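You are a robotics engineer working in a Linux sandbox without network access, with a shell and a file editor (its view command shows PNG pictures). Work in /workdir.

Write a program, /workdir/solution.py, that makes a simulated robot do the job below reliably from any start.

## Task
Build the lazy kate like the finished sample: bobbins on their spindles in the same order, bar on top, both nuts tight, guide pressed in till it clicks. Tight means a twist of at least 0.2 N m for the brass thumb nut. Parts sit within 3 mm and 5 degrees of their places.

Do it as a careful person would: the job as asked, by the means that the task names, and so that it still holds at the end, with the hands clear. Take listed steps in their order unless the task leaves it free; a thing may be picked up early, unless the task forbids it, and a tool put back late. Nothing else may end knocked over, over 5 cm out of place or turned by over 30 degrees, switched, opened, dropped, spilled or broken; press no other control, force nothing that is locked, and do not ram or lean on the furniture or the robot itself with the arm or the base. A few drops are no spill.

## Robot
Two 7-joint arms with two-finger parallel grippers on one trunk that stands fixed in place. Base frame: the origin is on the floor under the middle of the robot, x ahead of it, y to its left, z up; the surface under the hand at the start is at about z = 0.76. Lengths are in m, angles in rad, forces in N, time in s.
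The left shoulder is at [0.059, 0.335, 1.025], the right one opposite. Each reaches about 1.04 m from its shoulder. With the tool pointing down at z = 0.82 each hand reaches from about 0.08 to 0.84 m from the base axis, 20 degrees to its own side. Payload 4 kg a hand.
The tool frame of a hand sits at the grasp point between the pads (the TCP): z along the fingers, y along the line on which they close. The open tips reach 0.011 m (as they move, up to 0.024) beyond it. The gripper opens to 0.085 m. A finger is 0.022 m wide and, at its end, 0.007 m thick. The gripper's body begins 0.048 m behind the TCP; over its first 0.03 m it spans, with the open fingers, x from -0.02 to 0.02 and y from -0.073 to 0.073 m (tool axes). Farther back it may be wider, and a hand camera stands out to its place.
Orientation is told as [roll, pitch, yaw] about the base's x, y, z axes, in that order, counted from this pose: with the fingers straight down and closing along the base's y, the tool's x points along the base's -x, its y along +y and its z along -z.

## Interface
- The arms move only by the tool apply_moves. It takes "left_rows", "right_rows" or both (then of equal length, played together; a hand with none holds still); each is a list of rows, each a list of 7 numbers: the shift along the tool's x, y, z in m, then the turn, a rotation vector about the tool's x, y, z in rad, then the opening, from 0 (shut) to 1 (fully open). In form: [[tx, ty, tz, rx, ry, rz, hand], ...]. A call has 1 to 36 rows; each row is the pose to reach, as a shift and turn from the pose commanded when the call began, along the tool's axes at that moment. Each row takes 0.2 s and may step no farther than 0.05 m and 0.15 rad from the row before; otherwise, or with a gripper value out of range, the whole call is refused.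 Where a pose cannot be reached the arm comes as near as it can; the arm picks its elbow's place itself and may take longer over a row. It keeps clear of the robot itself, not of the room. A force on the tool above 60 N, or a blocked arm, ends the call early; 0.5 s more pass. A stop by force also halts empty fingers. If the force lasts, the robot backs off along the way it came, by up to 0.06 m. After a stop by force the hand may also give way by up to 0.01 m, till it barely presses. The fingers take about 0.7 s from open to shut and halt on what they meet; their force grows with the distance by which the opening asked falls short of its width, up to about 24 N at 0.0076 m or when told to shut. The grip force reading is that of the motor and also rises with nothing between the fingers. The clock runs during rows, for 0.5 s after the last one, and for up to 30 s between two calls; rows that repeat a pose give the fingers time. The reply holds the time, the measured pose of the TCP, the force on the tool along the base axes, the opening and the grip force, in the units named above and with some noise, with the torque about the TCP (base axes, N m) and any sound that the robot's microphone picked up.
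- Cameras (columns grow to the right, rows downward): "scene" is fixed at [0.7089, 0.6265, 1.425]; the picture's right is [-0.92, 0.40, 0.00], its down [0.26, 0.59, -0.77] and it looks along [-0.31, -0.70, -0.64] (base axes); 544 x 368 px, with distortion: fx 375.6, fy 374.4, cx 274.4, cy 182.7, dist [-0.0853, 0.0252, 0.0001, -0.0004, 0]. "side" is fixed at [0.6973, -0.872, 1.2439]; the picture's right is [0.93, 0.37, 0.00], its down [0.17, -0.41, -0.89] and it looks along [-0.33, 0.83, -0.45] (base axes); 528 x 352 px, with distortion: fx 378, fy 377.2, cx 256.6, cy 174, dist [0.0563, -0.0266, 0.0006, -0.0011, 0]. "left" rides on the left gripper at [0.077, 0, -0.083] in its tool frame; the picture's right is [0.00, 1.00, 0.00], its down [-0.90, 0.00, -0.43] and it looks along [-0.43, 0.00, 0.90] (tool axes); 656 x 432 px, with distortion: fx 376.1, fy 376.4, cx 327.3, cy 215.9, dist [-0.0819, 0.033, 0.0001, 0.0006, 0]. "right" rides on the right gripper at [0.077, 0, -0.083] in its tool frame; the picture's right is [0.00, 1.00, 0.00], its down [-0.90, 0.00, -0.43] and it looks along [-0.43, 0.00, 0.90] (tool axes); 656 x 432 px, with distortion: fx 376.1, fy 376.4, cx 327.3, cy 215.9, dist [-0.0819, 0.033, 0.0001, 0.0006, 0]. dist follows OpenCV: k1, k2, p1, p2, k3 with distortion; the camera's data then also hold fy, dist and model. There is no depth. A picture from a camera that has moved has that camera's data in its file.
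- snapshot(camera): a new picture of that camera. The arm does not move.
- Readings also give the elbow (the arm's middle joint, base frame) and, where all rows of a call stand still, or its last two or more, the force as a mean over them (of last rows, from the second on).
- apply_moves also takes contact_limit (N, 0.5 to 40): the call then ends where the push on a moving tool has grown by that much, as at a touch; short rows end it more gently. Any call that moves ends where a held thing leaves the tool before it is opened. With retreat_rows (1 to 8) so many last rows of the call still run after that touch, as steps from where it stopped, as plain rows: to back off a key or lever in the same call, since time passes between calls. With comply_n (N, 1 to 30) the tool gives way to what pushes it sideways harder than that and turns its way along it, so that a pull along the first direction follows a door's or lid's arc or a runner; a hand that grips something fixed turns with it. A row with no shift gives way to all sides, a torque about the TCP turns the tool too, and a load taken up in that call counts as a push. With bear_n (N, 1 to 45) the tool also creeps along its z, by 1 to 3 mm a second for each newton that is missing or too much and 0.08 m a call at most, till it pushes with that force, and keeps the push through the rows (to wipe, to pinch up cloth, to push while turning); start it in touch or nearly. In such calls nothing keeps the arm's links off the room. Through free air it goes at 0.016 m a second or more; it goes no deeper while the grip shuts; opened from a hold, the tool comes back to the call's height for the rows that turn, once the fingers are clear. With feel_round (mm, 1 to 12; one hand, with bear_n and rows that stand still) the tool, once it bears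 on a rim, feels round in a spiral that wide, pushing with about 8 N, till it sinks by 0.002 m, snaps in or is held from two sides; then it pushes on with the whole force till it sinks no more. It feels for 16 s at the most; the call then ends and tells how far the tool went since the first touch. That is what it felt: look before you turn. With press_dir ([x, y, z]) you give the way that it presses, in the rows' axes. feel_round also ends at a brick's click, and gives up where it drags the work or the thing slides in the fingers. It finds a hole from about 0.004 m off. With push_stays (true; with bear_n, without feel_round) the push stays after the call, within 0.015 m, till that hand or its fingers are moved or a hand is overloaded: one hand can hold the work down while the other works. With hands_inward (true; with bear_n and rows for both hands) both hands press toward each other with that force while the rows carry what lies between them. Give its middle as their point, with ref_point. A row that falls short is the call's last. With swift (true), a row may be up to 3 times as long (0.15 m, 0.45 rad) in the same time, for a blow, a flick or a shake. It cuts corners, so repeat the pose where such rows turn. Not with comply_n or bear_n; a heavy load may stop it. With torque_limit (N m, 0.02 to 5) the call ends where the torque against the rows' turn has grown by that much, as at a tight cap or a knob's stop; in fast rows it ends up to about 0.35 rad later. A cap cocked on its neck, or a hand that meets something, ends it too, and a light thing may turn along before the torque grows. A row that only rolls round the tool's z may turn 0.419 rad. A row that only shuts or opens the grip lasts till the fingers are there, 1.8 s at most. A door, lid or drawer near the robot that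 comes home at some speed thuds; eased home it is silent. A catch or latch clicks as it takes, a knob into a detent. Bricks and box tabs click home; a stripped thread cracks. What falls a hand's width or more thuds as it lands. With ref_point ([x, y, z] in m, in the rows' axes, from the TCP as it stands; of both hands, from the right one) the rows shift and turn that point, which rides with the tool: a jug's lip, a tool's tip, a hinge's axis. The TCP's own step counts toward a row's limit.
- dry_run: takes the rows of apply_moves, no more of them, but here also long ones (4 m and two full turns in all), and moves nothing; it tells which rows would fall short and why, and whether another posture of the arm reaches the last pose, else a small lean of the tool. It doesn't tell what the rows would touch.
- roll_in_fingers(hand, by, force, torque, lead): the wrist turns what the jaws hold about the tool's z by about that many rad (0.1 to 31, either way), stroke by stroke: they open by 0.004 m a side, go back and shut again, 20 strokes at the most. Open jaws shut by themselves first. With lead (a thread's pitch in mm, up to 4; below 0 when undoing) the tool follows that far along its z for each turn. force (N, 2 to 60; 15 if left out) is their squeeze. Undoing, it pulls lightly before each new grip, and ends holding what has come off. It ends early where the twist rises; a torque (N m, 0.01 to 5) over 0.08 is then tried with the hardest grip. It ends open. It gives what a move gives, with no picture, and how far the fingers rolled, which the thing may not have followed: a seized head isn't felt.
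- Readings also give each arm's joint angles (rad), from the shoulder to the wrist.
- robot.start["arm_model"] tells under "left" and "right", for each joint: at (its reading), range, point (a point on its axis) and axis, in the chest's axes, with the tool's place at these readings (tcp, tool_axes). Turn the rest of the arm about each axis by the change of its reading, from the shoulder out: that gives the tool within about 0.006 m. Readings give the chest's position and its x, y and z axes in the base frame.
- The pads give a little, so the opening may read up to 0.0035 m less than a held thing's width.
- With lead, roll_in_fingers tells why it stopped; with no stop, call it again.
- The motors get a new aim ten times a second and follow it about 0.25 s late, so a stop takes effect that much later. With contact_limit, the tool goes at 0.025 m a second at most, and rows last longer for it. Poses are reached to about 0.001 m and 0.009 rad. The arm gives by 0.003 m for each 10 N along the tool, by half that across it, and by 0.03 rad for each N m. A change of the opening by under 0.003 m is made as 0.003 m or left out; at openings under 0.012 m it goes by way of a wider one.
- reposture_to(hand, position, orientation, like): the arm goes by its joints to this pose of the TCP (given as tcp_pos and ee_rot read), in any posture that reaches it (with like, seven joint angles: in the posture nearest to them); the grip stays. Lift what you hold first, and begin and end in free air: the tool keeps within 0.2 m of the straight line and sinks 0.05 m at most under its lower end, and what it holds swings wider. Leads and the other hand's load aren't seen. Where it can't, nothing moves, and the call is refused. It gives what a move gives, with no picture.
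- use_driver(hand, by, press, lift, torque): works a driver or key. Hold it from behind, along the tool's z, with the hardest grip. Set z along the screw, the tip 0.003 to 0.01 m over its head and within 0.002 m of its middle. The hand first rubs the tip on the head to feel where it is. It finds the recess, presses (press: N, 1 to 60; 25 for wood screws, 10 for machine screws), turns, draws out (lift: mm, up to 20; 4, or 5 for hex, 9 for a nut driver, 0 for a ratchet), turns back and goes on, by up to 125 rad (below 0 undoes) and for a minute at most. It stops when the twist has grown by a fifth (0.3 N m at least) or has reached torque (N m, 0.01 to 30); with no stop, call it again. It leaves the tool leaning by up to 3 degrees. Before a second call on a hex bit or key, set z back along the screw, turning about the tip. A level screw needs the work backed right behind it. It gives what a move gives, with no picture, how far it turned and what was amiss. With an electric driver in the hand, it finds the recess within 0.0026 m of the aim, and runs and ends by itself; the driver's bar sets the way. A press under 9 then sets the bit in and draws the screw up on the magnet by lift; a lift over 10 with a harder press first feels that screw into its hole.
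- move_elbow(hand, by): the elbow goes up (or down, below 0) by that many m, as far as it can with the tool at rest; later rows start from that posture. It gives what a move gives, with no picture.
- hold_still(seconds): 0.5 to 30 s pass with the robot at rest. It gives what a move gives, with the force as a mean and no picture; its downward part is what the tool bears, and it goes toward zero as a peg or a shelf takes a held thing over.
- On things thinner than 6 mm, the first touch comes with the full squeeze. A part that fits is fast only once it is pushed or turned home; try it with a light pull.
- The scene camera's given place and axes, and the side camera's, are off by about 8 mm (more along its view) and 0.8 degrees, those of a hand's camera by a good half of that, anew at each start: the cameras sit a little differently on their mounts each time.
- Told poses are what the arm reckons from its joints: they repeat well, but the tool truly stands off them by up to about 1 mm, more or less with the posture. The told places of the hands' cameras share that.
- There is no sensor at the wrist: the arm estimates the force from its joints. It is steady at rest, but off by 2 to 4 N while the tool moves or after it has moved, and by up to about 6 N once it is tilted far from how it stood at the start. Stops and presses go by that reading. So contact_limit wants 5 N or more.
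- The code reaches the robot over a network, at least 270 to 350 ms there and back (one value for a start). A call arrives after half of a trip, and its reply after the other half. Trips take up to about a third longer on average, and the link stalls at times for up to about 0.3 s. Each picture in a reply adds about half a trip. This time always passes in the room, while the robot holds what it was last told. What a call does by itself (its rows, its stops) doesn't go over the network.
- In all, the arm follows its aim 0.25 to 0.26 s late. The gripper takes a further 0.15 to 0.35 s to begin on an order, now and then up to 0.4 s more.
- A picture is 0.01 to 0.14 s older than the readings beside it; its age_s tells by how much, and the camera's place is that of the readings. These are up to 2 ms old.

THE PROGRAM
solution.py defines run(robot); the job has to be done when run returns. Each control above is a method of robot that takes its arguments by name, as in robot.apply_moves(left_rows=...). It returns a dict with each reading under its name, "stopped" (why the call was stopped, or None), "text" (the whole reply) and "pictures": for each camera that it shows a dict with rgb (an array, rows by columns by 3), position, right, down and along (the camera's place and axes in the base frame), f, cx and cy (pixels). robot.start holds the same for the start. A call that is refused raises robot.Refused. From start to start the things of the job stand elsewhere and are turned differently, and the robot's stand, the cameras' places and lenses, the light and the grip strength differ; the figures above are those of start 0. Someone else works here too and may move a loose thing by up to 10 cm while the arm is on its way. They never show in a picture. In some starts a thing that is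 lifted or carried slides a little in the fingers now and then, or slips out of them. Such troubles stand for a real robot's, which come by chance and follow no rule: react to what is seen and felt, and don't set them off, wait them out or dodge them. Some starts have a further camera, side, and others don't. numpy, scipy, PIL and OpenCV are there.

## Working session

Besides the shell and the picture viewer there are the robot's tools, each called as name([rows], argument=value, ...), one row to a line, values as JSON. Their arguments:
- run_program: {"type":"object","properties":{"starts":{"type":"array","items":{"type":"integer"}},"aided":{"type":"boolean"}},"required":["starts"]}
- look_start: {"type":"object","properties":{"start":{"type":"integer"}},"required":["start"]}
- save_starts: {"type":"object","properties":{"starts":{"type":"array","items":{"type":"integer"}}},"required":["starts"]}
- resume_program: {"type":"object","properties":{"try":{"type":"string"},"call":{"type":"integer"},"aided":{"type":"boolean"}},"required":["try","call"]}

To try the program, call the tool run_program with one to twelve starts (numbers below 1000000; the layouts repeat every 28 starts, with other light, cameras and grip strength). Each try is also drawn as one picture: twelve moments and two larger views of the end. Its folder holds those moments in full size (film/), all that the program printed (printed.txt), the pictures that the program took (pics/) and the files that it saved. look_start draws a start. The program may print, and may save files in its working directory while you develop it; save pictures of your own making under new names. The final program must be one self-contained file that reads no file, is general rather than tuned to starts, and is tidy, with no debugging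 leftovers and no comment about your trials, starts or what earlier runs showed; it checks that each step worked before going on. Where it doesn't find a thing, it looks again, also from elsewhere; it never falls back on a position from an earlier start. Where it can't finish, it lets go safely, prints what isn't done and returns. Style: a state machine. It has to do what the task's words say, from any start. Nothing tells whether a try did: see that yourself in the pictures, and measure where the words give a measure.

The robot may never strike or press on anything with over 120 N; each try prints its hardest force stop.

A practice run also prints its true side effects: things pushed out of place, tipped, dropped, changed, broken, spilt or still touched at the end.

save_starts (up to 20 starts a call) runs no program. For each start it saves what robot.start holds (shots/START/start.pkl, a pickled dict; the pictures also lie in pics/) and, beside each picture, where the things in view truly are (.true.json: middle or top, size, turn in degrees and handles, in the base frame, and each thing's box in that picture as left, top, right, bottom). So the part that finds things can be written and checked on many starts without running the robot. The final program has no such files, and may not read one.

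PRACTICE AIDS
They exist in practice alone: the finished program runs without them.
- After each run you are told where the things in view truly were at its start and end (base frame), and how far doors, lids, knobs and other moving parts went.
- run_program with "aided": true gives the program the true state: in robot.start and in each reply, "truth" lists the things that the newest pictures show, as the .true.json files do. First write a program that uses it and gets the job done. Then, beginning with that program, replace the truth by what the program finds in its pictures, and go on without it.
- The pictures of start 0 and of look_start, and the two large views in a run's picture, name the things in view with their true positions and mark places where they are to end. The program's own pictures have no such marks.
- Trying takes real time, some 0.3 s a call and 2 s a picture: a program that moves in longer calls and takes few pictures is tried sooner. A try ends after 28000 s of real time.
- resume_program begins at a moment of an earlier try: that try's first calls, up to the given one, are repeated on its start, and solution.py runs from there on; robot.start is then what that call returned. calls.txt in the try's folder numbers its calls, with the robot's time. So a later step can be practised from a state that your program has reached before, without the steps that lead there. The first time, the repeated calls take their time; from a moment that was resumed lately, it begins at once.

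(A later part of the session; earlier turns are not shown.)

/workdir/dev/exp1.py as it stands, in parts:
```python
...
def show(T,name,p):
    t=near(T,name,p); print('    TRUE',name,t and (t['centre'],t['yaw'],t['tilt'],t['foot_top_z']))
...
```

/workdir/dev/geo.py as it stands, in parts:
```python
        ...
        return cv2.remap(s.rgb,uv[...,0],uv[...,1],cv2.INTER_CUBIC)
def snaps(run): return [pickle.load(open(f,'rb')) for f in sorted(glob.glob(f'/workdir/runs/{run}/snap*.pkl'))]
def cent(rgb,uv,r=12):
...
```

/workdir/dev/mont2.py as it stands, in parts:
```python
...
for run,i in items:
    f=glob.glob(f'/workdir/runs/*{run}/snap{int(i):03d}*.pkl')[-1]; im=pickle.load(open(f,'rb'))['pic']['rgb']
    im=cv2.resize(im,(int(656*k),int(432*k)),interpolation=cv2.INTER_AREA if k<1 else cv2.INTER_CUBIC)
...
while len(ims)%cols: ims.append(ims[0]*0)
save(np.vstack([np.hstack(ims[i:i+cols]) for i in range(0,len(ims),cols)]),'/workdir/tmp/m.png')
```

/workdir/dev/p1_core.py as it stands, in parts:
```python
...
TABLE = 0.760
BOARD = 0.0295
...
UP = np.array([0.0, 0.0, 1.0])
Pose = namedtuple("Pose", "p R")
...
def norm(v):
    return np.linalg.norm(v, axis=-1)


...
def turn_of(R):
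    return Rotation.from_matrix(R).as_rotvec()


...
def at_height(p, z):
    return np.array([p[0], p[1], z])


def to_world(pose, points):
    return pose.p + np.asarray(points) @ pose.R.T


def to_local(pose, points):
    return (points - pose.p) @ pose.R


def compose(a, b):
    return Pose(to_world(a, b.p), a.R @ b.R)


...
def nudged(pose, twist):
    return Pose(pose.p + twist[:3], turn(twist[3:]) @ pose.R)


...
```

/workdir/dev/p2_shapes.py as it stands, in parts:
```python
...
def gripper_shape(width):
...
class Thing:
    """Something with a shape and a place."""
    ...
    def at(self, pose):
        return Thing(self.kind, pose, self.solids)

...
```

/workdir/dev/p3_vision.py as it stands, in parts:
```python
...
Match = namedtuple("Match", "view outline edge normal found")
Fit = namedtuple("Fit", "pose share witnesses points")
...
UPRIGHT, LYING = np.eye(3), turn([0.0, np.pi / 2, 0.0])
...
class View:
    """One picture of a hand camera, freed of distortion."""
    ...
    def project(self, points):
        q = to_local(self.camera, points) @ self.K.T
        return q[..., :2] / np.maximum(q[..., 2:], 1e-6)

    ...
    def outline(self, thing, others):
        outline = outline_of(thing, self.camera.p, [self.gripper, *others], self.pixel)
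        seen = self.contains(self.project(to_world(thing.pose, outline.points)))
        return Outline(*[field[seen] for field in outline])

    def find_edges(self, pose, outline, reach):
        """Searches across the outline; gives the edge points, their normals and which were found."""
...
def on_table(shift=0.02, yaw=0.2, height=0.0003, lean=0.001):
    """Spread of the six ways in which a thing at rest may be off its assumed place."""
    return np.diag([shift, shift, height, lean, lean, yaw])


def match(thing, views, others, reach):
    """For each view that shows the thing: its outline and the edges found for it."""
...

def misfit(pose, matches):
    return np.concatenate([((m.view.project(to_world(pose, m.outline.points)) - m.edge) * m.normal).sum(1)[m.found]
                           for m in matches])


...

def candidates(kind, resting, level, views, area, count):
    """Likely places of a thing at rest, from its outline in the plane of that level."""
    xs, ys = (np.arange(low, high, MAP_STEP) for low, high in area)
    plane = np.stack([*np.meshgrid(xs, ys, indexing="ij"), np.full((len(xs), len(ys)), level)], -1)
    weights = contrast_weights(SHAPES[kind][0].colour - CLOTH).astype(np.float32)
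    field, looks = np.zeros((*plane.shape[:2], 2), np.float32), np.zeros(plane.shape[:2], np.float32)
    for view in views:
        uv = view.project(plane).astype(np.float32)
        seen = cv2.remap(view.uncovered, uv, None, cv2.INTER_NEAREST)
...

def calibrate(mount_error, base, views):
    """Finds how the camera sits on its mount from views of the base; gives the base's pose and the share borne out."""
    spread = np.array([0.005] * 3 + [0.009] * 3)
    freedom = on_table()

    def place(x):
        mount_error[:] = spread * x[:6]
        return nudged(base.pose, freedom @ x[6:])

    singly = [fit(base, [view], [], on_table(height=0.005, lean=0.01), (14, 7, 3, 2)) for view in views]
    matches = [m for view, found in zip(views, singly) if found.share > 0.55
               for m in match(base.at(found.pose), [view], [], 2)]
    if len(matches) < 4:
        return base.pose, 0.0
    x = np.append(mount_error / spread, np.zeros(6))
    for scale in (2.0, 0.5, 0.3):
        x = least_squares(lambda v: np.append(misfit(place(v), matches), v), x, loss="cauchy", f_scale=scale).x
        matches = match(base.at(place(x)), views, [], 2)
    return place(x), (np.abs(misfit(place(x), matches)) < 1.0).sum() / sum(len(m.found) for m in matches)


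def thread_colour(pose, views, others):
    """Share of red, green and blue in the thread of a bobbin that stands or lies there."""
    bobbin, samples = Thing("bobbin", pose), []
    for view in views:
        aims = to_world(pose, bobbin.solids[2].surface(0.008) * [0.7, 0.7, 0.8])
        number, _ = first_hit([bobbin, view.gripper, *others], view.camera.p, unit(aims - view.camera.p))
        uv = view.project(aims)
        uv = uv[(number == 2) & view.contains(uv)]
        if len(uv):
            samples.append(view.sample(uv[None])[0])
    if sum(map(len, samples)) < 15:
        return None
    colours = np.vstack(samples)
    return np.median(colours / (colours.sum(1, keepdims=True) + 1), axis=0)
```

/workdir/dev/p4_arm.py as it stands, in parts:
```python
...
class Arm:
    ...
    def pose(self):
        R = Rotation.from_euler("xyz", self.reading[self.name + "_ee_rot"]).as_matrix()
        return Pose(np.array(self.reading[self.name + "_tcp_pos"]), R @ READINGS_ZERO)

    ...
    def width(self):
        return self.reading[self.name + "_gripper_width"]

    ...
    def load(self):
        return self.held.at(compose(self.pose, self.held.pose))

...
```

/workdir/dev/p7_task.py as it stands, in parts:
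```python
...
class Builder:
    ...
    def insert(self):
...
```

run_program(starts=[28,30], aided=true)

```text
start 28: the program ran to its end; ended at 559 s after 196 calls; force stops 0; side effects: none; picture: runs/014_start28/film.png
truly, at the start (base frame, m): wooden spindle middle [0.628, 0.303, 0.84], turned -73.0 degrees; red bobbin middle [0.496, 0.077, 0.809], turned 10.0 degrees; wooden spindle middle [0.642, 0.255, 0.84], turned -73.0 degrees; yellow bobbin middle [0.484, 0.208, 0.809], turned -56.0 degrees; wooden spindle middle [0.657, 0.207, 0.84], turned -73.0 degrees; blue bobbin middle [0.468, 0.305, 0.809], turned -171.0 degrees; top bar middle [0.484, -0.348, 0.767], turned -90.0 degrees; brass thumb nut middle [0.513, -0.178, 0.768], turned -10.0 degrees; brass thumb nut middle [0.462, -0.038, 0.768], turned -155.0 degrees; white thread guide middle [0.564, 0.222, 0.788], turned -47.0 degrees; spindle stand middle [0.65, 0.231, 0.776], turned -73.0 degrees; lazy kate base middle [0.613, -0.06, 0.842], turned -90.0 degrees; finished sample kate middle [0.633, -0.365, 0.854], turned -90.0 degrees
truly, at the end (base frame, m): wooden spindle middle [0.635, -0.128, 0.843], turned -134.0 degrees; red bobbin middle [0.496, 0.077, 0.809], turned 10.0 degrees; wooden spindle middle [0.804, 0.394, 0.765], turned -136.0 degrees; yellow bobbin middle [0.484, 0.208, 0.809], turned -56.0 degrees; wooden spindle middle [0.636, -0.06, 0.843], turned -75.0 degrees; blue bobbin middle [0.468, 0.305, 0.809], turned -171.0 degrees; top bar middle [0.484, -0.348, 0.767], turned -90.0 degrees; brass thumb nut middle [0.513, -0.178, 0.768], turned -10.0 degrees; brass thumb nut middle [0.462, -0.038, 0.768], turned -155.0 degrees; white thread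 guide middle [0.564, 0.222, 0.788], turned -47.0 degrees; finished sample kate middle [0.633, -0.365, 0.854], turned -90.0 degrees; spindle stand middle [0.649, 0.228, 0.776], turned -72.0 degrees
truly, parts that move: ball winder crank turns from 0 (shut) to 360 (open) degrees: 0 at the start, 0 to 0 on the way, 0 at the end; ball winder chuck turns from 0 (shut) to 360 (open) degrees: 0 at the start, 0 to 0 on the way, 0 at the end
ll short
left spindle: the right hand fell short
left spindle: the right hand fell short
left spindle: the right hand fell short
left spindle: the right hand fell short
left spindle: the part cannot be reached
left spindle: the right hand fell short
left spindle: the right hand fell short
Not done: left spindle, right bobbin, middle bobbin, left bobbin, top bar, right nut, left nut, thread guide
........................................................................................................................................................................................................................................................................................................................................................................................................................................................................................................................................................................................................................................................................................................................................................................................................................................................................................................................................................................................................................................................................................................................................................................................................................................................................................................................................................................................................................................................................................................................................................................................................................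............................................................................................................................................................................................................................................................................................................................................................................................................................................................................................................................................................

start 30: the program ran to its end; ended at 756 s after 264 calls; force stops 0; side effects: none; picture: runs/014_start30/film.png
truly, at the start (base frame, m): wooden spindle middle [0.698, 0.366, 0.84], turned -91.0 degrees; red bobbin middle [0.685, 0.492, 0.809], turned -81.0 degrees; wooden spindle middle [0.697, 0.316, 0.84], turned -91.0 degrees; yellow bobbin middle [0.607, 0.407, 0.809], turned -159.0 degrees; wooden spindle middle [0.695, 0.266, 0.84], turned -91.0 degrees; blue bobbin middle [0.615, 0.303, 0.809], turned 33.0 degrees; top bar middle [0.624, -0.298, 0.767], turned -74.0 degrees; brass thumb nut middle [0.624, 0.076, 0.768], turned -155.0 degrees; brass thumb nut middle [0.665, -0.078, 0.768], turned -176.0 degrees; white thread guide middle [0.617, 0.148, 0.788], turned -87.0 degrees; spindle stand middle [0.696, 0.291, 0.776], turned -91.0 degrees; lazy kate base middle [0.764, 0.04, 0.842], turned -90.0 degrees
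truly, at the end (base frame, m): wooden spindle middle [0.785, -0.029, 0.843], turned -81.0 degrees; red bobbin middle [0.685, 0.492, 0.809], turned -81.0 degrees; wooden spindle middle [0.756, 0.321, 0.785], turned -103.0 degrees; yellow bobbin middle [0.607, 0.407, 0.809], turned -159.0 degrees; wooden spindle middle [0.761, 0.247, 0.783], turned 93.0 degrees; blue bobbin middle [0.615, 0.303, 0.809], turned 33.0 degrees; top bar middle [0.624, -0.298, 0.767], turned -74.0 degrees; brass thumb nut middle [0.624, 0.076, 0.768], turned -155.0 degrees; brass thumb nut middle [0.665, -0.078, 0.768], turned -176.0 degrees; white thread guide middle [0.617, 0.148, 0.788], turned -87.0 degrees; lazy kate base middle [0.764, 0.039, 0.842], turned -90.0 degrees; spindle stand middle [0.688, 0.312, 0.776], turned -93.0 degrees; ball winder core middle [0.99, 0.07, 0.807], turned -90.0 degrees
truly, parts that move: ball winder crank turns from 0 (shut) to 360 (open) degrees: 0 at the start, 0 to 0 on the way, 0 at the end; ball winder chuck turns from 0 (shut) to 360 (open) degrees: 0 at the start, 0 to 0 on the way, 0 at the end; ball winder guide arm turns from 0 (shut) to 75 (open) degrees: 0 at the start, 0 to 0 on the way, 0 at the end
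ht spindle: the left hand met something
right spindle: the part cannot be seated as it is held
right spindle: the part is not where it was
right spindle: the left hand fell short
right spindle: the left hand fell short
right spindle: the left hand fell short
Not done: right spindle, middle spindle, left spindle, right bobbin, middle bobbin, left bobbin, top bar, right nut, left nut, thread guide
.................................................................................................................................................................................................................................................................................................................................................................................................................................................................................................................................................................................................................................................................................................................................................................................................................................................................................................................................................................................................................................................................................................................................................................................................................................................................................................................................................................................................................................................................................................................................................................................................................................................................................................................................................................................................................................................................................................................................................................................................................................................................................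...................................................................................................
```

```bash
cd /workdir; cut -c1-230 runs/014_start28/log.txt | head -120
```

```text
[0 0s] GET_READY right spindle
[4 16s] SURVEY right spindle
[29 66s]    calib 4 share 0.87 [-0.004   0.0011 -0.0088 -0.0052  0.0004  0.0007] err(0.9,0.4,0.0) tilt 0/0.3
[38 91s]    calib 4 share 0.87 [-0.0026 -0.0005  0.01    0.007  -0.0034 -0.0014] err(1.9,1.8,0.0) tilt 0/0.6
[38 91s]     base [ 0.6364 -0.0582  0.7913] err(1.9,1.8,0.0) tilt 0/0.6 
[38 91s]     sample [ 0.656  -0.3648  0.7912] err(1.5,0.2,0.0) tilt 0/0.4 
[38 91s]     stand [0.6506 0.2337 0.7931] err(0.6,2.7,1.1) tilt 0/0.0 
[38 91s]     bobbin [0.4682 0.3085 0.8101] err(0.2,3.5,1.1) tilt 0/0.4 [0.17 0.31 0.52]
[38 91s]     bobbin [0.4843 0.2113 0.8096] err(0.3,3.3,0.6) tilt 0/0.7 [0.48 0.4  0.12]
[38 91s]     bobbin [0.4957 0.0796 0.8081] err(-0.3,2.6,-0.9) tilt 0/0.1 [0.58 0.19 0.22]
[38 91s]     bar [ 0.4839 -0.3467  0.7665] err(-0.1,1.3,-0.5) tilt 0/0.0 
[38 91s]     spindle [0.6291 0.3075 0.8404] err(1.1,4.5,0.4) tilt 0/1.9 
[38 91s]     spindle [0.6575 0.2134 0.8398] err(0.5,6.4,-0.2) tilt 0/4.1 
[38 91s]     spindle [0.6429 0.2594 0.8415] err(0.9,4.4,1.5) tilt 0/1.6 
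[38 91s]     nut [ 0.5133 -0.1774  0.7678] err(0.3,0.6,-0.2) tilt 0/0.0 
[38 91s]     nut [ 0.462  -0.0369  0.7657] err(-0.0,1.1,-2.3) tilt 0/0.0 
[38 91s]     guide [0.5638 0.2248 0.7869] err(-0.2,2.8,-1.1) tilt 0/0.1 
[38 91s]     wanted [[0.1599999964237213, 0.30000001192092896, 0.5299999713897705], [0.5199999809265137, 0.3799999952316284, 0.10000000149011612], [0.6200000047683716, 0.17000000178813934, 0.20000000298023224]]
[38 91s]    cpu 47
[38 91s] CHOOSE right spindle
[38 91s]    plan right spindle left cost 0.2 from [0.6291 0.3075 0.8404] tilt 0.50 az -0.26 -> -1.29
[38 91s] PICK right spindle
[40 126s]    fit spindle [16] share 1.00 n62 moved (-1.4,-2.3,0.1) err(-0.3,2.2,0.4) tilt 0/0.4
[47 138s]    width 0.01 40.5
[47 138s] CARRY right spindle
[49 150s] LINE_UP right spindle
[51 150s]    fit base [18] share 0.80 n288 moved (-1.0,-0.9,-1.8) err(0.9,0.8,0.0) tilt 0/0.3
[51 150s]    fit base [17] share 0.95 n59 moved (0.8,-0.2,-0.2) err(2.7,1.7,0.0) tilt 0/0.5
[51 150s]    held spindle [17, 18] share 0.88 n33 moved (0.2,0.8,2.2) rot [0.009, 0.008, 0.001] err(0.6,2.1,3.5) tilt 1/1.5
[53 154s] INSERT right spindle
[54 156s]    left 0.6 F [0.9 1.2 3.7]
[54 156s] RELEASE right spindle
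[56 160s] CHECK right spindle
[58 160s]    fit base [20] share 0.80 n289 moved (-1.8,-0.8,-1.6) err(0.9,0.8,0.0) tilt 0/0.3
[58 160s]    fit base [19] share 0.78 n79 moved (0.1,-0.2,-0.1) err(2.8,1.5,0.0) tilt 0/0.5
[58 160s]    fit spindle [19, 20] share 0.67 n24 moved (-0.3,0.2,-0.0) err(1.3,1.7,2.1) tilt 0/0.6
[58 160s] CHOOSE right spindle
[58 160s]    plan middle spindle left cost 0.1 from [0.6429 0.2594 0.8415] tilt 0.50 az -0.26 -> -0.72
[58 160s] PICK middle spindle
[61 170s]    fit spindle [21] share 0.93 n61 moved (-0.9,-3.8,-0.0) err(0.0,2.6,1.5) tilt 0/0.5
[68 183s]    width 0.0096 40.4
[68 183s] CARRY middle spindle
[70 193s] LINE_UP middle spindle
[72 193s]    fit base [23] share 0.80 n176 moved (0.8,4.0,-8.5) err(3.5,5.3,0.0) tilt 0/1.4
[72 193s]    fit base [22] share 0.93 n152 moved (-1.1,0.9,0.2) err(1.7,2.4,0.0) tilt 0/0.5
[72 193s]    held spindle [22, 23] share 0.43 n18 moved (-3.0,0.7,-14.7) rot [0.0, 0.42, 0.0] err(-2.9,1.2,-12.8) tilt 0/24.5
[72 193s] !! FAILED line_up StepFailed('the part cannot be seated as it is held')
[72 193s] RECOVER middle spindle
[74 204s]    call left {'contact_limit': 7} p [0.6666, 0.2475, 0.9101] F [0.0, -0.1, -0.1] M [0.05, 0.01, 0.14] w 0.0096 stopped in row 14 (left hand): the force on the to  
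[76 208s] SURVEY middle spindle
[94 241s]     base [ 0.6354 -0.0588  0.7899] err(0.9,1.2,0.0) tilt 0/0.3 
[94 241s]     sample [ 0.6555 -0.364   0.7896] err(1.0,1.0,0.0) tilt 0/0.4 
[94 241s]     stand [0.6497 0.23   0.7921] err(0.7,3.0,0.1) tilt 0/0.0 
[94 241s]     bobbin [0.496  0.0796 0.8082] err(-0.0,2.6,-0.8) tilt 0/0.3 [0.58 0.19 0.22]
[94 241s]     bobbin [0.4839 0.2112 0.809 ] err(-0.1,3.2,-0.0) tilt 0/0.5 [0.49 0.39 0.12]
[94 241s]     bobbin [0.4689 0.3087 0.8104] err(0.9,3.7,1.4) tilt 0/0.4 [0.18 0.3  0.52]
[94 241s]     bar [ 0.484  -0.3463  0.7665] err(0.0,1.7,-0.5) tilt 0/0.0 
[94 241s]     spindle [0.6585 0.2058 0.8335] err(1.5,2.8,-6.5) tilt 0/0.2 
[94 241s]     spindle [ 0.7734 -0.3705  0.7649] err(138.4,-242.5,-78.1) tilt 0/89.6 
[94 241s]     nut [ 0.5131 -0.1767  0.7684] err(0.1,1.3,0.4) tilt 0/0.0 
[94 241s]     nut [ 0.4627 -0.0374  0.7702] err(0.7,0.6,2.2) tilt 0/0.0 
[94 241s]     guide [0.5643 0.2247 0.786 ] err(0.3,2.7,-2.0) tilt 0/0.6 
[94 241s]     spindle [ 0.6353 -0.127   0.8436] err(0.3,1.0,0.6) tilt 0/0.3 
[94 241s]     wanted [[0.1599999964237213, 0.30000001192092896, 0.5299999713897705], [0.5199999809265137, 0.3799999952316284, 0.10000000149011612], [0.6200000047683716, 0.17000000178813934, 0.20000000298023224]]
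[94 241s]    cpu 28
[94 241s] CHOOSE middle spindle
[94 241s]    plan middle spindle left cost 0.0 from [0.6585 0.2058 0.8335] tilt 0.50 az -0.26 -> -0.57
[94 241s] PICK middle spindle
[97 279s]    fit spindle [32] share 0.98 n62 moved (-1.7,0.0,8.7) err(-0.2,2.9,2.2) tilt 0/0.3
[104 291s]    width 0.0096 40.7
[104 291s] CARRY middle spindle
[106 301s] LINE_UP middle spindle
[108 301s]    fit base [34] share 0.83 n177 moved (0.8,0.7,-2.2) err(1.7,1.8,0.0) tilt 0/0.4
[108 301s]    fit base [33] share 0.94 n143 moved (0.9,0.9,1.3) err(1.8,2.2,0.0) tilt 0/0.5
[108 301s]    held spindle [33, 34] share 0.77 n24 moved (0.8,0.3,1.4) rot [0.014, 0.006, 0.001] err(0.8,1.6,3.6) tilt 1/1.4
[112 309s] INSERT middle spindle
[113 311s]    call left {'contact_limit': 7} p [0.6323, -0.0567, 0.8954] F [0.0, -0.4, 1.8] M [0.24, -0.01, 0.24] w 0.0096 stopped in row 7 (left hand): the force on the too  
[113 311s]    left 1.7 F [ 0.  -0.4  1.8]
[113 311s] RELEASE middle spindle
[115 315s] CHECK middle spindle
[117 315s]    fit base [36] share 0.81 n208 moved (-0.1,-0.3,-3.4) err(1.7,1.7,0.0) tilt 0/0.4
[117 315s]    fit base [35] share 0.88 n214 moved (0.1,0.2,0.0) err(1.9,2.4,0.0) tilt 0/0.5
[117 315s]    fit spindle [35, 36] share 0.60 n20 moved (1.9,-0.4,0.6) err(1.9,1.7,2.8) tilt 1/0.5
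[117 315s] CHOOSE middle spindle
[117 315s]    plan left spindle right cost 6.2 from [ 0.7734 -0.3705  0.7649] tilt 0.30 az -1.57 -> -3.13
[117 315s] PICK left spindle
[119 328s]    call right {} p [0.6478, -0.291, 1.2075] F [0.5, -0.6, 2.3] M [-0.07, 0.42, 0.18] w 0.0304 None  SHORT
[119 328s] !! FAILED pick StepFailed('the right hand fell short')
[119 328s] RECOVER left spindle
[119 328s] SURVEY left spindle
[136 361s]    call right {} p [0.5717, 0.0248, 1.0728] F [1.2, -1.3, -0.1] M [0.12, 0.14, 0.32] w 0.0852 None  SHORT
[136 361s] !! FAILED survey StepFailed('the right hand fell short')
[136 361s] RECOVER left spindle
[136 361s] SURVEY left spindle
[137 362s]    call right {} p [0.571, 0.0254, 1.0765] F [1.2, 0.5, 0.9] M [-0.09, 0.29, 0.1] w 0.0852 None  SHORT
[137 362s] !! FAILED survey StepFailed('the right hand fell short')
[137 362s] RECOVER left spindle
[137 362s] SURVEY left spindle
[138 363s]    call right {} p [0.5707, 0.0245, 1.0806] F [0.7, -0.1, -0.2] M [0.07, 0.15, 0.08] w 0.0852 None  SHORT
[138 363s] !! FAILED survey StepFailed('the right hand fell short')
[138 363s] RECOVER left spindle
[138 363s] SURVEY left spindle
[156 396s]     base [ 0.6353 -0.059   0.7901] err(0.8,1.0,0.0) tilt 0/0.3 
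[156 396s]     sample [ 0.6554 -0.364   0.7898] err(0.9,1.0,0.0) tilt 0/0.4 
[156 396s]     stand [0.6495 0.2307 0.7925] err(0.5,2.7,0.5) tilt 0/0.5 
[156 396s]     bobbin [0.4961 0.0787 0.8076] err(0.1,1.7,-1.4) tilt 0/0.0 [0.61 0.17 0.21]
[156 396s]     bobbin [0.4841 0.2111 0.8098] err(0.1,3.1,0.8) tilt 0/0.3 [0.49 0.39 0.12]
[156 396s]     bobbin [0.4687 0.3085 0.8107] err(0.7,3.5,1.7) tilt 0/0.6 [0.19 0.3  0.5 ]
[156 396s]     bar [ 0.4842 -0.3467  0.7674] err(0.2,1.3,0.4) tilt 0/0.0 
[156 396s]     spindle [ 0.774  -0.3725  0.7633] err(139.0,-244.5,-79.7) tilt 0/89.8 
[156 396s]     nut [ 0.5131 -0.1769  0.7681] err(0.1,1.1,0.1) tilt 0/0.0 
[156 396s]     nut [ 0.4624 -0.0367  0.768 ] err(0.4,1.3,-0.0) tilt 0/0.0 
[156 396s]     guide [0.5643 0.2241 0.7872] err(0.3,2.1,-0.8) tilt 0/0.5 
[156 396s]     spindle [ 0.6352 -0.1272  0.8438] err(0.2,0.8,0.8) tilt 0/0.3 
[156 396s]     spindle [ 0.6352 -0.0592  0.8441] err(-0.8,0.8,1.1) tilt 1/0.3 
[156 396s]     wanted [[0.1599999964237213, 0.30000001192092896, 0.5299999713897705], [0.5199999809265137, 0.3799999952316284, 0.10000000149011612], [0.6200000047683716, 0.17000000178813934, 0.20000000298023224]]
[156 396s]    cpu 27
[156 396s] CHOOSE left spindle
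[156 396s]    plan left spindle right cost 5.8 from [ 0.774  -0.3725  0.7633] tilt 0.30 az -1.57 -> -3.13
[156 396s] PICK left spindle
```

```bash
cd /workdir; cat > dev/lib.py <<'E'
import sys,glob,pickle,time,os; sys.path.insert(0,'/workdir')
from PIL import Image
for _f in sorted(glob.glob('/workdir/dev/p[1-7]_*.py')): exec(compile(open(_f).read(),_f,'exec'))
np.set_printoptions(precision=4,suppress=True,linewidth=200)
def save(im,p='/workdir/tmp/m.png'): Image.fromarray(np.clip(im,0,255).astype(np.uint8)).save(p)
def tool_pose(r,h): return Pose(np.array(r[h+'_tcp_pos']),Rotation.from_euler('xyz',r[h+'_ee_rot']).as_matrix()@np.diag([-1.,1,-1]))
def mm(v): return '('+','.join('%.1f'%x for x in np.asarray(v)*1000)+')'
def rundir(run): return glob.glob(f'/workdir/runs/*{run}')[-1]
def load_view(f,err=None):
    s=pickle.load(open(f,'rb')); h=s['cam']; r=s['read']
    v=View(s['pic'],s['err'] if err is None else err[h],Thing('gripper',tool_pose(r,h),gripper_shape(r[h+'_gripper_width']))); v.name=os.path.basename(f)[4:-4]; v.hand=h; v.truth=s['truth']; v.read=r
    v.things=[Thing(k,Pose(*p)) for k,p in s.get('things',[])]; v.arms=s.get('arms'); return v
def snap(run,n,err=None): return load_view(glob.glob(rundir(run)+'/snap%03d*.pkl'%n)[0],err)
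def load_run(run,upto=16):
    err={'left':np.zeros(6),'right':np.zeros(6)}; T=[]
    V=[load_view(f,err) for f in sorted(glob.glob(rundir(run)+'/snap*.pkl'))[:upto]]
    for v in V:
        for t in v.truth or []:
            if not any(o['name']==t['name'] and o['centre']==t['centre'] for o in T): T.append(t)
    return V,T,err
def hands_of(v):
    out={}
    for n,(p,w,held) in v.arms.items():
        out[n]=(Thing('gripper',Pose(*p),gripper_shape(w)), held and Thing(held[0],compose(Pose(*p),Pose(*held[1]))))
    return out
def overlay(v,things,others=(),k=2,crop=None,reach=2):
    im=cv2.resize(v.rgb,None,fx=k,fy=k,interpolation=cv2.INTER_CUBIC).clip(0,255).astype(np.uint8)
    for t in things:
        for m in match(t,[v],[x for x in [*things,*others] if x is not t],reach):
            uv=v.project(to_world(t.pose,m.outline.points)); ok=m.found&(norm(uv-m.edge)<1)
            for p,g in zip(uv,ok): cv2.circle(im,tuple(np.round(((p+.5)*k-.5)*16).astype(int)),18,(0,255,0) if g else (255,0,0),-1,cv2.LINE_AA,4)
    if crop is not None:
        c=v.project(crop[0])*k; w,h=crop[1]; im=cv2.getRectSubPix(im,(w,h),tuple(map(float,c)))
    return cv2.putText(im,v.name,(5,18),0,0.5,(0,255,0),1)
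def grid(ims,cols):
    ims=list(ims)
    while len(ims)%cols: ims.append(ims[0]*0)
    return np.vstack([np.hstack(ims[i:i+cols]) for i in range(0,len(ims),cols)])
RUNS=['013_start%d'%i for i in (113,114,116,117,119,120,122,124,126,128,130,139)]
def tru(T,name): return [np.array(t['centre']) for t in T if name in t['name']]
E
cat > dev/show.py <<'E'
exec(open('/workdir/dev/lib.py').read())
# show.py run:n,n,... cols scale [plain]
ims=[]
for item in sys.argv[1].split(','):
    if ':' in item: run,item=item.split(':')
    v=snap(run,int(item)); H=hands_of(v); held=[h[1] for h in H.values() if h[1]]
    ims.append(overlay(v,[] if len(sys.argv)>4 else held+[t for t in v.things if t.kind=='base'],v.things+[h[0] for n,h in H.items() if n!=v.hand],float(sys.argv[3])))
save(grid(ims,int(sys.argv[2])))
E
python dev/show.py 014_start28:17,18,22,23 2 1; cut -c1-200 runs/014_start30/log.txt | grep -v '^\[[0-9]* [0-9]*s\]     ' | head -70
```

```text
[0 0s] GET_READY right spindle
[4 20s] SURVEY right spindle
[29 70s]    calib 4 share 0.85 [ 0.0012 -0.0005 -0.009  -0.0113 -0.0009 -0.0034] err(-0.0,-0.9,0.0) tilt 0/0.0
[38 92s]    calib 4 share 0.86 [-0.0003  0.0035  0.0056 -0.0118 -0.0011 -0.0018] err(0.9,0.5,0.0) tilt 0/0.3
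[38 92s]    cpu 47
[38 92s] CHOOSE right spindle
[38 92s]    plan right spindle left cost 0.5 from [0.6984 0.367  0.8399] tilt 0.50 az -0.52 -> -0.53
[38 92s] PICK right spindle
[40 126s]    fit spindle [16] share 0.97 n63 moved (0.0,0.3,0.0) err(0.4,1.3,-0.0) tilt 0/0.4
[44 135s]    width 0.01 33.3
[44 135s] CARRY right spindle
[46 147s] LINE_UP right spindle
[48 147s]    fit base [18] share 0.62 n200 moved (4.0,5.8,-10.6) err(4.9,6.2,0.0) tilt 0/1.5
[48 147s]    fit base [17] share 0.79 n112 moved (-0.1,0.2,-0.1) err(0.8,0.7,0.0) tilt 0/0.4
[48 147s]    held spindle [17, 18] share 0.47 n17 moved (-0.6,0.4,-5.9) rot [0.0, 0.056, 0.0] err(-0.2,1.0,-5.3) tilt 1/3.3
[51 150s]    fit base [20] share 0.59 n225 moved (3.5,5.7,-10.0) err(4.2,6.1,0.0) tilt 0/1.2
[51 150s]    fit base [19] share 0.88 n120 moved (-0.1,-0.2,-0.3) err(0.6,0.6,0.0) tilt 0/0.4
[51 150s]    held spindle [19, 20] share 0.70 n25 moved (0.8,-0.1,-0.5) rot [0.007, -0.038, 0.001] err(-0.4,1.0,-6.2) tilt 2/1.7
[56 156s]    fit base [22] share 0.60 n215 moved (4.2,5.9,-10.2) err(4.9,6.3,0.0) tilt 0/1.6
[56 156s]    fit base [21] share 0.86 n117 moved (0.3,0.1,-0.0) err(0.9,0.7,0.0) tilt 0/0.4
[56 156s]    held spindle [21, 22] share 0.67 n24 moved (-0.7,0.4,0.9) rot [-0.001, 0.004, -0.0] err(0.1,1.4,-5.3) tilt 1/0.6
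[60 163s] INSERT right spindle
[61 166s]    call left {'contact_limit': 7} p [0.7854, -0.0262, 0.9082] F [0.7, 0.2, 0.1] M [-0.53, 0.0, -0.07] w 0.01 stopped in row 7 (left hand): the force on the too  
[61 166s]    left 9.1 F [0.7 0.2 0.1]
[61 166s] RELEASE right spindle
[63 170s] CHECK right spindle
[65 170s]    fit base [24] share 0.60 n262 moved (3.5,5.6,-9.1) err(4.4,6.1,0.0) tilt 0/1.0
[65 170s]    fit base [23] share 0.73 n123 moved (-0.2,-0.4,0.3) err(0.7,0.3,0.0) tilt 0/0.4
[65 170s]    fit spindle [23, 24] share 0.97 n37 moved (-0.4,-1.7,4.2) err(0.8,-1.0,5.6) tilt 0/2.4
[65 170s] !! FAILED check StepFailed('the part does not sit in its place')
[65 170s] RECOVER right spindle
[67 176s] SURVEY right spindle
[85 211s]    cpu 28
[85 211s] CHOOSE right spindle
[85 211s]    plan right spindle left cost 0.6 from [0.6981 0.3172 0.8404] tilt 0.62 az -0.52 -> -0.50
[85 211s] PICK right spindle
[88 249s]    fit spindle [33] share 1.00 n69 moved (-0.5,0.1,0.0) err(0.6,1.3,0.4) tilt 0/0.0
[93 259s]    width 0.01 32.9
[93 259s] CARRY right spindle
[95 271s] LINE_UP right spindle
[97 271s]    fit base [35] share 0.75 n242 moved (2.3,5.1,-6.0) err(2.9,4.8,0.0) tilt 0/0.7
[97 271s]    fit base [34] share 0.84 n91 moved (-0.1,0.6,0.0) err(0.4,0.6,0.0) tilt 0/0.3
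[97 271s]    held spindle [34, 35] share 0.57 n22 moved (5.4,-3.0,-5.8) rot [-0.0, 0.122, -0.0] err(3.8,-1.6,-21.7) tilt 10/7.4
[103 278s]    fit base [37] share 0.76 n243 moved (2.4,4.3,-6.0) err(3.9,4.6,0.0) tilt 0/0.7
[103 278s]    fit base [36] share 0.81 n117 moved (0.4,-0.2,0.1) err(1.9,0.3,0.0) tilt 0/0.3
[103 278s]    held spindle [36, 37] share 0.57 n20 moved (2.8,-1.6,-3.1) rot [-0.001, 0.058, -0.0] err(4.1,-1.9,-25.6) tilt 5/3.8
[109 286s]    fit base [39] share 0.71 n251 moved (0.8,2.8,-3.9) err(2.6,3.0,0.0) tilt 0/0.3
[109 286s]    fit base [38] share 0.84 n140 moved (-0.2,0.3,-0.0) err(1.7,0.6,0.0) tilt 0/0.3
[109 286s]    held spindle [38, 39] share 0.63 n21 moved (2.0,-1.2,-4.7) rot [-0.001, 0.095, -0.0] err(7.4,-4.4,23.5) tilt 6/5.6
[109 286s] !! FAILED line_up StepFailed('the part cannot be seated as it is held')
[109 286s] RECOVER right spindle
[114 302s] SURVEY right spindle
[132 336s]    cpu 33
[132 336s] CHOOSE right spindle
[132 336s]    plan right spindle left cost 0.4 from [0.6984 0.3182 0.84  ] tilt 0.50 az 0.00 -> -0.50
[132 336s] PICK right spindle
[135 376s]    fit spindle [48] share 1.00 n61 moved (-0.7,-0.3,0.0) err(0.6,0.9,0.1) tilt 0/0.1
[142 389s]    width 0.01 32.8
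[142 389s] CARRY right spindle
[144 398s] LINE_UP right spindle
[146 398s]    fit base [50] share 0.76 n250 moved (1.8,3.5,-3.7) err(3.1,3.2,0.0) tilt 0/0.2
[146 398s]    fit base [49] share 0.88 n104 moved (0.4,0.9,0.0) err(1.6,0.8,0.0) tilt 0/0.3
[146 398s]    held spindle [49, 50] share 0.64 n36 moved (2.7,-1.5,3.3) rot [0.0, 0.01, 0.0] err(6.0,-2.7,3.2) tilt 4/1.5
[148 403s]    call left {} p [0.7865, -0.0247, 0.9394] F [0.4, 2.5, 4.1] M [0.16, 0.58, -0.1] w 0.01 stopped in row 4 (left hand): the arm was blocked   
[148 403s] !! FAILED line_up StepFailed('the left hand met something')
[148 403s] RECOVER right spindle
[150 410s]    call left {'contact_limit': 7} p [0.6946, 0.3181, 0.915] F [0.8, -1.4, 2.2] M [0.2, 0.19, 0.16] w 0.01 stopped in row 12 (left hand): the force on the to  
[153 416s] SURVEY right spindle
[171 450s]    cpu 30
[171 450s] CHOOSE right spindle
```

View /workdir/tmp/m.png

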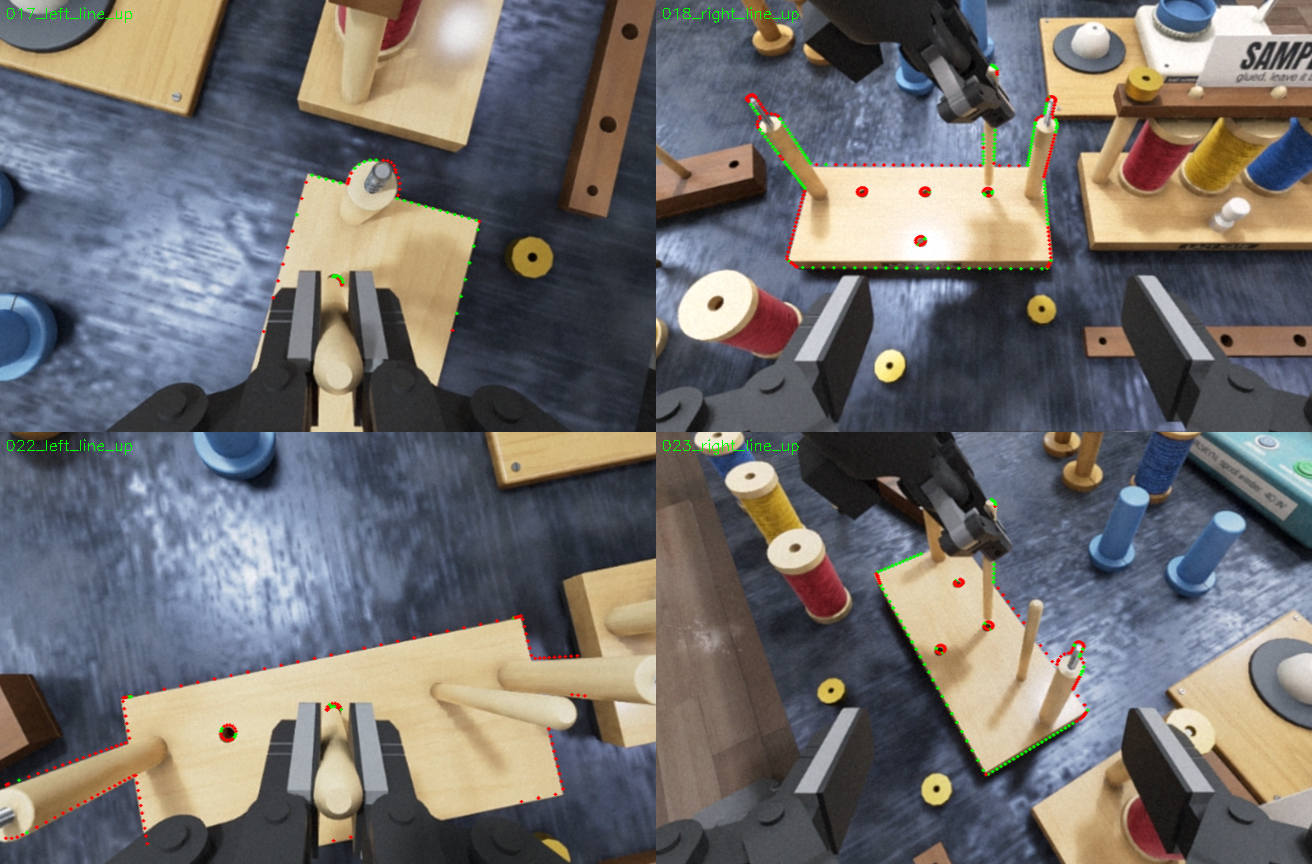

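```bash
cd /workdir; python - <<'E'
p='/workdir/dev/p3_vision.py'; s=open(p).read()
a=s.index('def misfit('); b=s.index('def candidates(')
s=s[:a]+'''def misfit(pose, m):
    """Pixels by which the outline misses each found edge, and their change with a shift and turn of the thing."""
    points, normal, camera = to_world(pose, m.outline.points[m.found]), m.normal[m.found], m.view.camera
    q = to_local(camera, points)
    slope = np.column_stack([normal, -(normal * q[:, :2]).sum(1) / q[:, 2]]) / (m.view.pixel * q[:, 2:]) @ camera.R.T
    return (((m.view.project(points) - m.edge[m.found]) * normal).sum(1),
            np.hstack([slope, np.cross(points - pose.p, slope)]))


def improve(x, misses, scale):
    """A few robust Gauss-Newton steps; misses(x) gives for each view the misses and their change with x."""
    for _ in range(5):
        stiffness, pull = np.eye(len(x)), -x
        for miss, change in misses(x):
            weight = 1 / (1 + (miss / scale) ** 2) ** 2 / (0.1 + len(miss) / 200)
            stiffness, pull = stiffness + change.T * weight @ change, pull - change.T @ (weight * miss)
        x = x + np.linalg.solve(stiffness, pull)
    return x


def judge(pose, matches, tolerance):
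    good = np.array([(np.abs(misfit(pose, m)[0]) < tolerance).sum() for m in matches])
    points = np.array([len(m.found) for m in matches])
    return Fit(pose, good.sum() / max(30, points.sum()), int((good > 0.45 * points).sum()), points.sum())


def fit(thing, views, others, freedom, reaches=(5, 3, 2)):
    """Moves the thing's outline onto the pictures' edges, along the columns of freedom."""
    def place(x):
        return nudged(thing.pose, freedom @ x)

    def misses(x):
        return [(miss, change @ freedom) for miss, change in (misfit(place(x), m) for m in matches)]

    x, drawn_at = np.zeros(freedom.shape[1]), None
    for reach in reaches:
        if drawn_at is None or norm(freedom @ (x - drawn_at) * [1, 1, 1, 0.1, 0.1, 0.1]) > 0.003:
            matches, drawn_at = match(thing.at(place(x)), views, others, reach), x
        else:
            matches = [Match(m.view, m.outline, *m.view.find_edges(place(x), m.outline, reach)) for m in matches]
        if sum(m.found.sum() for m in matches) < 8:
            return Fit(thing.pose, 0.0, 0, sum(len(m.found) for m in matches))
        x = improve(x, misses, 0.6 * reach)
    return judge(place(x), matches, 1.2 if len(views) == 1 else 1.8)


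'''+s[b:]
a=s.index('def calibrate('); b=s.index('def thread_colour(')
s=s[:a]+'''def calibrate(mount_error, base, views):
    """Finds how the camera sits on its mount from views of the base; gives the fit of the base."""
    spread, freedom = np.array([0.004, 0.004, 0.006, 0.008, 0.008, 0.008]), on_table(height=0.0007)

    def place(x):
        mount_error[:] = spread * x[:6]
        return nudged(base.pose, freedom @ x[6:])

    def misses(x):
        pose = place(x)
        for m in matches:
            miss, change = misfit(pose, m)
            shift, spin = change[:, :3], change[:, 3:] + np.cross(pose.p - m.view.camera.p, change[:, :3])
            yield miss, np.hstack([-np.hstack([shift @ m.view.told.R, spin @ m.view.told.R]) * spread, change @ freedom])

    singly = [fit(base, [view], [], on_table(height=0.005, lean=0.01), (14, 7, 3, 2)) for view in views]
    matches = [m for view, found in zip(views, singly) if found.share > 0.55
               for m in match(base.at(found.pose), [view], [], 2)]
    if len(matches) < 4:
        return Fit(base.pose, 0.0, 0, 0)
    x = improve(np.append(mount_error / spread, np.zeros(6)), misses, 30.0)
    for scale in (3.0, 1.2, 0.8):
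        x = improve(x, misses, scale)
        matches = match(base.at(place(x)), views, [], 2)
    return judge(place(x), matches, 1.0)


'''+s[b:]
open(p,'w').write(s)
E
sed -i '/^from scipy.optimize import least_squares/d' dev/p1_core.py
cat > tmp/cal.py <<'E'
exec(open('/workdir/dev/lib.py').read())
out={}; Z=[]
for run in RUNS+['014_start28','014_start30']:
    V,T,err=load_run(run); b=tru(T,'kate base')[0]; true=Pose(at_height(b+[0.0215,0,0],TABLE+BOARD),UPRIGHT); t0=time.time(); line=run
    for h in err:
        C=[v for v in V if v.hand==h and (v.name.endswith('calib') or run[:3]=='014' and int(v.name[:3])>=8)]
        r=calibrate(err[h],Thing('base',true),C)
        line+=' | %s %.2f e%s r%s b%s yaw %.1f'%(h[0],r.share,mm(err[h][:3]),mm(err[h][3:]),mm(r.pose.p-true.p),1000*turn_of(r.pose.R)[2]); Z.append([*err[h],*(r.pose.p-true.p)])
    out[run]=(err,tuple(r.pose)); print(line,'%.1fs'%(time.time()-t0))
pickle.dump(out,open('/workdir/tmp/cal.pkl','wb')); Z=np.array(Z)*1000; print(Z.mean(0).round(1),Z.std(0).round(1))
E
python tmp/cal.py
```

```text
013_start113 | l 0.85 e(0.1,0.2,0.3) r(-11.0,7.0,-7.5) b(-0.9,-0.3,0.2) yaw 3.8 | r 0.89 e(-2.0,1.9,7.3) r(-4.8,3.2,-6.3) b(-1.0,-0.1,-0.2) yaw 5.1 0.6s
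013_start114 | l 0.89 e(-0.9,-0.8,-4.5) r(-7.3,1.5,-0.8) b(-0.8,-0.8,0.2) yaw -0.7 | r 0.89 e(-1.4,-3.8,5.0) r(3.8,-2.5,6.8) b(-0.7,-0.5,0.1) yaw -3.2 0.6s
013_start116 | l 0.88 e(-2.9,-2.1,-2.0) r(0.0,0.1,3.2) b(-0.2,1.1,-0.2) yaw -0.2 | r 0.88 e(-0.5,0.1,9.8) r(-6.3,-5.1,5.4) b(-0.3,-0.3,-0.1) yaw 0.9 0.7s
013_start117 | l 0.89 e(-3.6,0.8,-0.0) r(2.2,-4.3,1.1) b(0.4,-0.6,0.0) yaw -1.9 | r 0.90 e(-0.1,1.7,13.0) r(-5.9,-1.0,2.5) b(-0.8,-0.3,-0.4) yaw 1.4 0.7s
013_start119 | l 0.90 e(1.8,-0.6,4.3) r(1.7,5.5,-15.3) b(0.0,-1.0,0.1) yaw 0.9 | r 0.89 e(0.1,2.9,1.1) r(2.2,3.4,0.7) b(0.2,-0.3,-0.7) yaw 2.6 0.7s
013_start120 | l 0.87 e(0.4,2.8,7.9) r(-7.5,10.5,0.9) b(0.8,-0.0,0.2) yaw -1.8 | r 0.88 e(-4.5,-1.1,5.3) r(0.4,0.7,4.8) b(0.6,-0.1,0.5) yaw -1.5 0.7s
013_start122 | l 0.86 e(-1.8,0.2,0.9) r(-2.7,-0.1,1.1) b(-0.0,0.6,-0.8) yaw -4.6 | r 0.85 e(0.5,-0.6,-2.8) r(2.6,3.3,0.1) b(-0.3,-0.1,-0.3) yaw -7.8 0.6s
013_start124 | l 0.91 e(2.1,3.6,-7.0) r(5.3,-3.4,-3.8) b(0.6,-0.8,0.1) yaw -2.9 | r 0.89 e(-0.1,-2.7,-9.1) r(1.0,6.5,9.4) b(0.3,-0.9,-0.2) yaw -4.9 0.6s
013_start126 | l 0.87 e(-0.4,4.1,-0.1) r(-2.2,-8.0,4.5) b(-0.9,-0.6,0.6) yaw -2.5 | r 0.87 e(3.7,-0.2,4.0) r(-7.6,2.5,-1.8) b(-0.3,0.9,-0.7) yaw -2.9 0.6s
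013_start128 | l 0.85 e(0.5,-2.5,-0.3) r(-1.3,2.0,9.8) b(-0.7,0.9,-0.5) yaw 0.5 | r 0.85 e(-3.7,-2.8,-2.2) r(-7.0,3.3,-1.2) b(-1.0,0.4,-0.3) yaw 0.1 0.5s
013_start130 | l 0.91 e(-4.6,-0.6,0.0) r(-2.7,2.8,0.2) b(-0.3,1.4,-0.4) yaw -1.9 | r 0.87 e(-1.7,-1.4,3.0) r(3.7,-0.1,-6.6) b(1.1,-0.4,0.9) yaw 2.3 0.5s
013_start139 | l 0.87 e(3.3,-0.1,-12.7) r(3.3,5.5,-4.6) b(-0.3,0.6,-0.2) yaw 1.2 | r 0.86 e(2.5,1.2,-8.1) r(-9.3,-12.3,-6.0) b(1.3,0.3,-0.7) yaw 3.7 0.5s
014_start28 | l 0.83 e(-4.5,-2.0,10.2) r(1.8,2.7,0.1) b(1.8,1.8,1.2) yaw -6.1 | r 0.87 e(-5.0,0.6,-8.8) r(-6.8,3.5,1.3) b(0.9,0.5,0.1) yaw 0.0 0.5s
014_start30 | l 0.86 e(-0.7,2.6,5.6) r(-14.7,-0.1,-1.1) b(0.9,0.6,0.3) yaw 2.0 | r 0.84 e(1.2,-0.0,-8.9) r(-9.8,-1.1,-2.6) b(-0.1,-0.8,-0.2) yaw 0.7 0.6s
[-0.8  0.1  0.4 -2.8  0.9 -0.2  0.   0.  -0. ] [2.4 2.  6.4 5.2 4.6 5.3 0.8 0.7 0.5]
```

```bash
cd /workdir; cat > tmp/e.py <<'E'
exec(open('/workdir/dev/lib.py').read())
E=pickle.load(open('tmp/cal.pkl','rb')); ims=[]
for run,ns in (('014_start28',(17,18,22,23,33,34)),('014_start30',(17,18,34,35,49,50))):
    b=tru(load_run(run)[1],'kate base')[0]; true=Pose(at_height(b+[0.0215,0,0],TABLE+BOARD),UPRIGHT)
    for n in ns:
        v=snap(run,n,E[run][0]); H=hands_of(v); O=[t for t in v.things if t.kind!='base']+[h[0] for k,h in H.items() if k!=v.hand]+[h[1] for h in H.values() if h[1]]
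        line=run+' '+v.name
        for fr in (on_table(0.003,0.015),on_table(0.003,0.015,0.0015,0.003),on_table(0.01,0.015,0.01,0.01)):
            r=fit(Thing('base',true),[v],O,fr,(10,5,3,2)); line+=' | %.2f n%d %s %s'%(r.share,r.points,mm(r.pose.p-true.p),mm(turn_of(r.pose.R)))
            if fr[2,2]==0.0015 and (run,n) in (('014_start28',23),('014_start30',18)): ims.append(overlay(v,[Thing('base',r.pose)],O,2.6,(true.p+0.02*UP,(760,800))))
        print(line)
save(grid(ims,2))
E
python tmp/e.py
```

```text
014_start28 017_left_line_up | 0.90 n60 (3.5,1.2,0.6) (1.1,0.4,-7.9) | 0.92 n61 (3.5,1.4,1.5) (2.4,0.1,-7.2) | 0.92 n61 (3.5,1.4,1.6) (2.6,0.1,-7.1)
014_start28 018_right_line_up | 0.81 n288 (0.7,0.5,-0.1) (0.1,-0.1,-0.5) | 0.81 n288 (0.8,0.6,-0.3) (1.1,-0.8,0.2) | 0.81 n288 (0.9,0.6,-0.4) (2.1,-0.9,1.0)
014_start28 022_left_line_up | 0.93 n150 (2.0,2.7,1.1) (-0.2,-0.4,-5.8) | 0.93 n150 (2.0,2.6,1.9) (-1.3,-1.3,-6.2) | 0.93 n151 (2.0,2.6,1.9) (-2.5,-1.8,-6.1)
014_start28 023_right_line_up | 0.72 n172 (1.1,0.9,-0.1) (0.0,-0.5,-4.5) | 0.77 n173 (3.1,4.4,-4.6) (6.8,0.8,3.4) | 0.80 n175 (3.6,5.1,-6.8) (17.3,8.4,5.7)
014_start28 033_left_line_up | 0.93 n151 (2.2,2.6,1.1) (-0.2,-0.3,-5.6) | 0.90 n152 (2.2,2.6,1.8) (-1.0,-1.2,-5.8) | 0.91 n153 (2.2,2.6,1.8) (-1.6,-1.5,-5.8)
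014_start28 034_right_line_up | 0.83 n185 (1.4,1.4,-0.6) (0.1,-0.5,-0.4) | 0.83 n178 (1.7,1.8,-1.9) (3.0,-0.8,1.1) | 0.81 n178 (1.8,1.8,-2.4) (9.1,2.1,2.5)
014_start30 017_left_line_up | 0.72 n116 (1.1,0.7,0.1) (-1.0,-0.4,1.0) | 0.75 n116 (1.1,0.8,0.4) (-3.4,0.0,1.4) | 0.76 n116 (1.1,0.8,0.5) (-4.8,0.8,1.4)
014_start30 018_right_line_up | 0.70 n206 (0.0,-0.6,-0.5) (0.1,-0.4,-1.8) | 0.50 n204 (3.4,3.5,-5.3) (5.8,-0.2,3.3) | 0.59 n207 (4.8,6.3,-9.6) (15.4,18.1,6.7)
014_start30 034_left_line_up | 0.81 n94 (0.8,0.6,-0.1) (-1.0,-0.5,0.2) | 0.80 n94 (0.8,0.6,0.1) (-2.5,-0.9,0.4) | 0.80 n94 (0.8,0.6,0.1) (-3.0,-0.9,0.5)
014_start30 035_right_line_up | 0.70 n242 (-0.3,-1.2,-0.3) (-0.2,-0.0,1.3) | 0.70 n242 (1.6,2.8,-3.2) (1.6,2.6,7.1) | 0.72 n243 (2.1,3.8,-4.3) (4.6,3.1,7.7)
014_start30 049_left_line_up | 0.85 n113 (0.9,0.9,-0.1) (-1.5,-0.4,0.5) | 0.84 n113 (0.9,0.9,0.1) (-4.5,0.0,0.9) | 0.83 n113 (0.9,0.9,0.3) (-6.2,0.8,0.9)
014_start30 050_right_line_up | 0.70 n252 (-0.2,-0.8,-0.2) (0.0,-0.1,1.1) | 0.74 n251 (1.6,2.8,-3.0) (2.2,0.6,7.4) | 0.77 n251 (2.1,3.7,-3.9) (4.6,-0.6,8.9)
```

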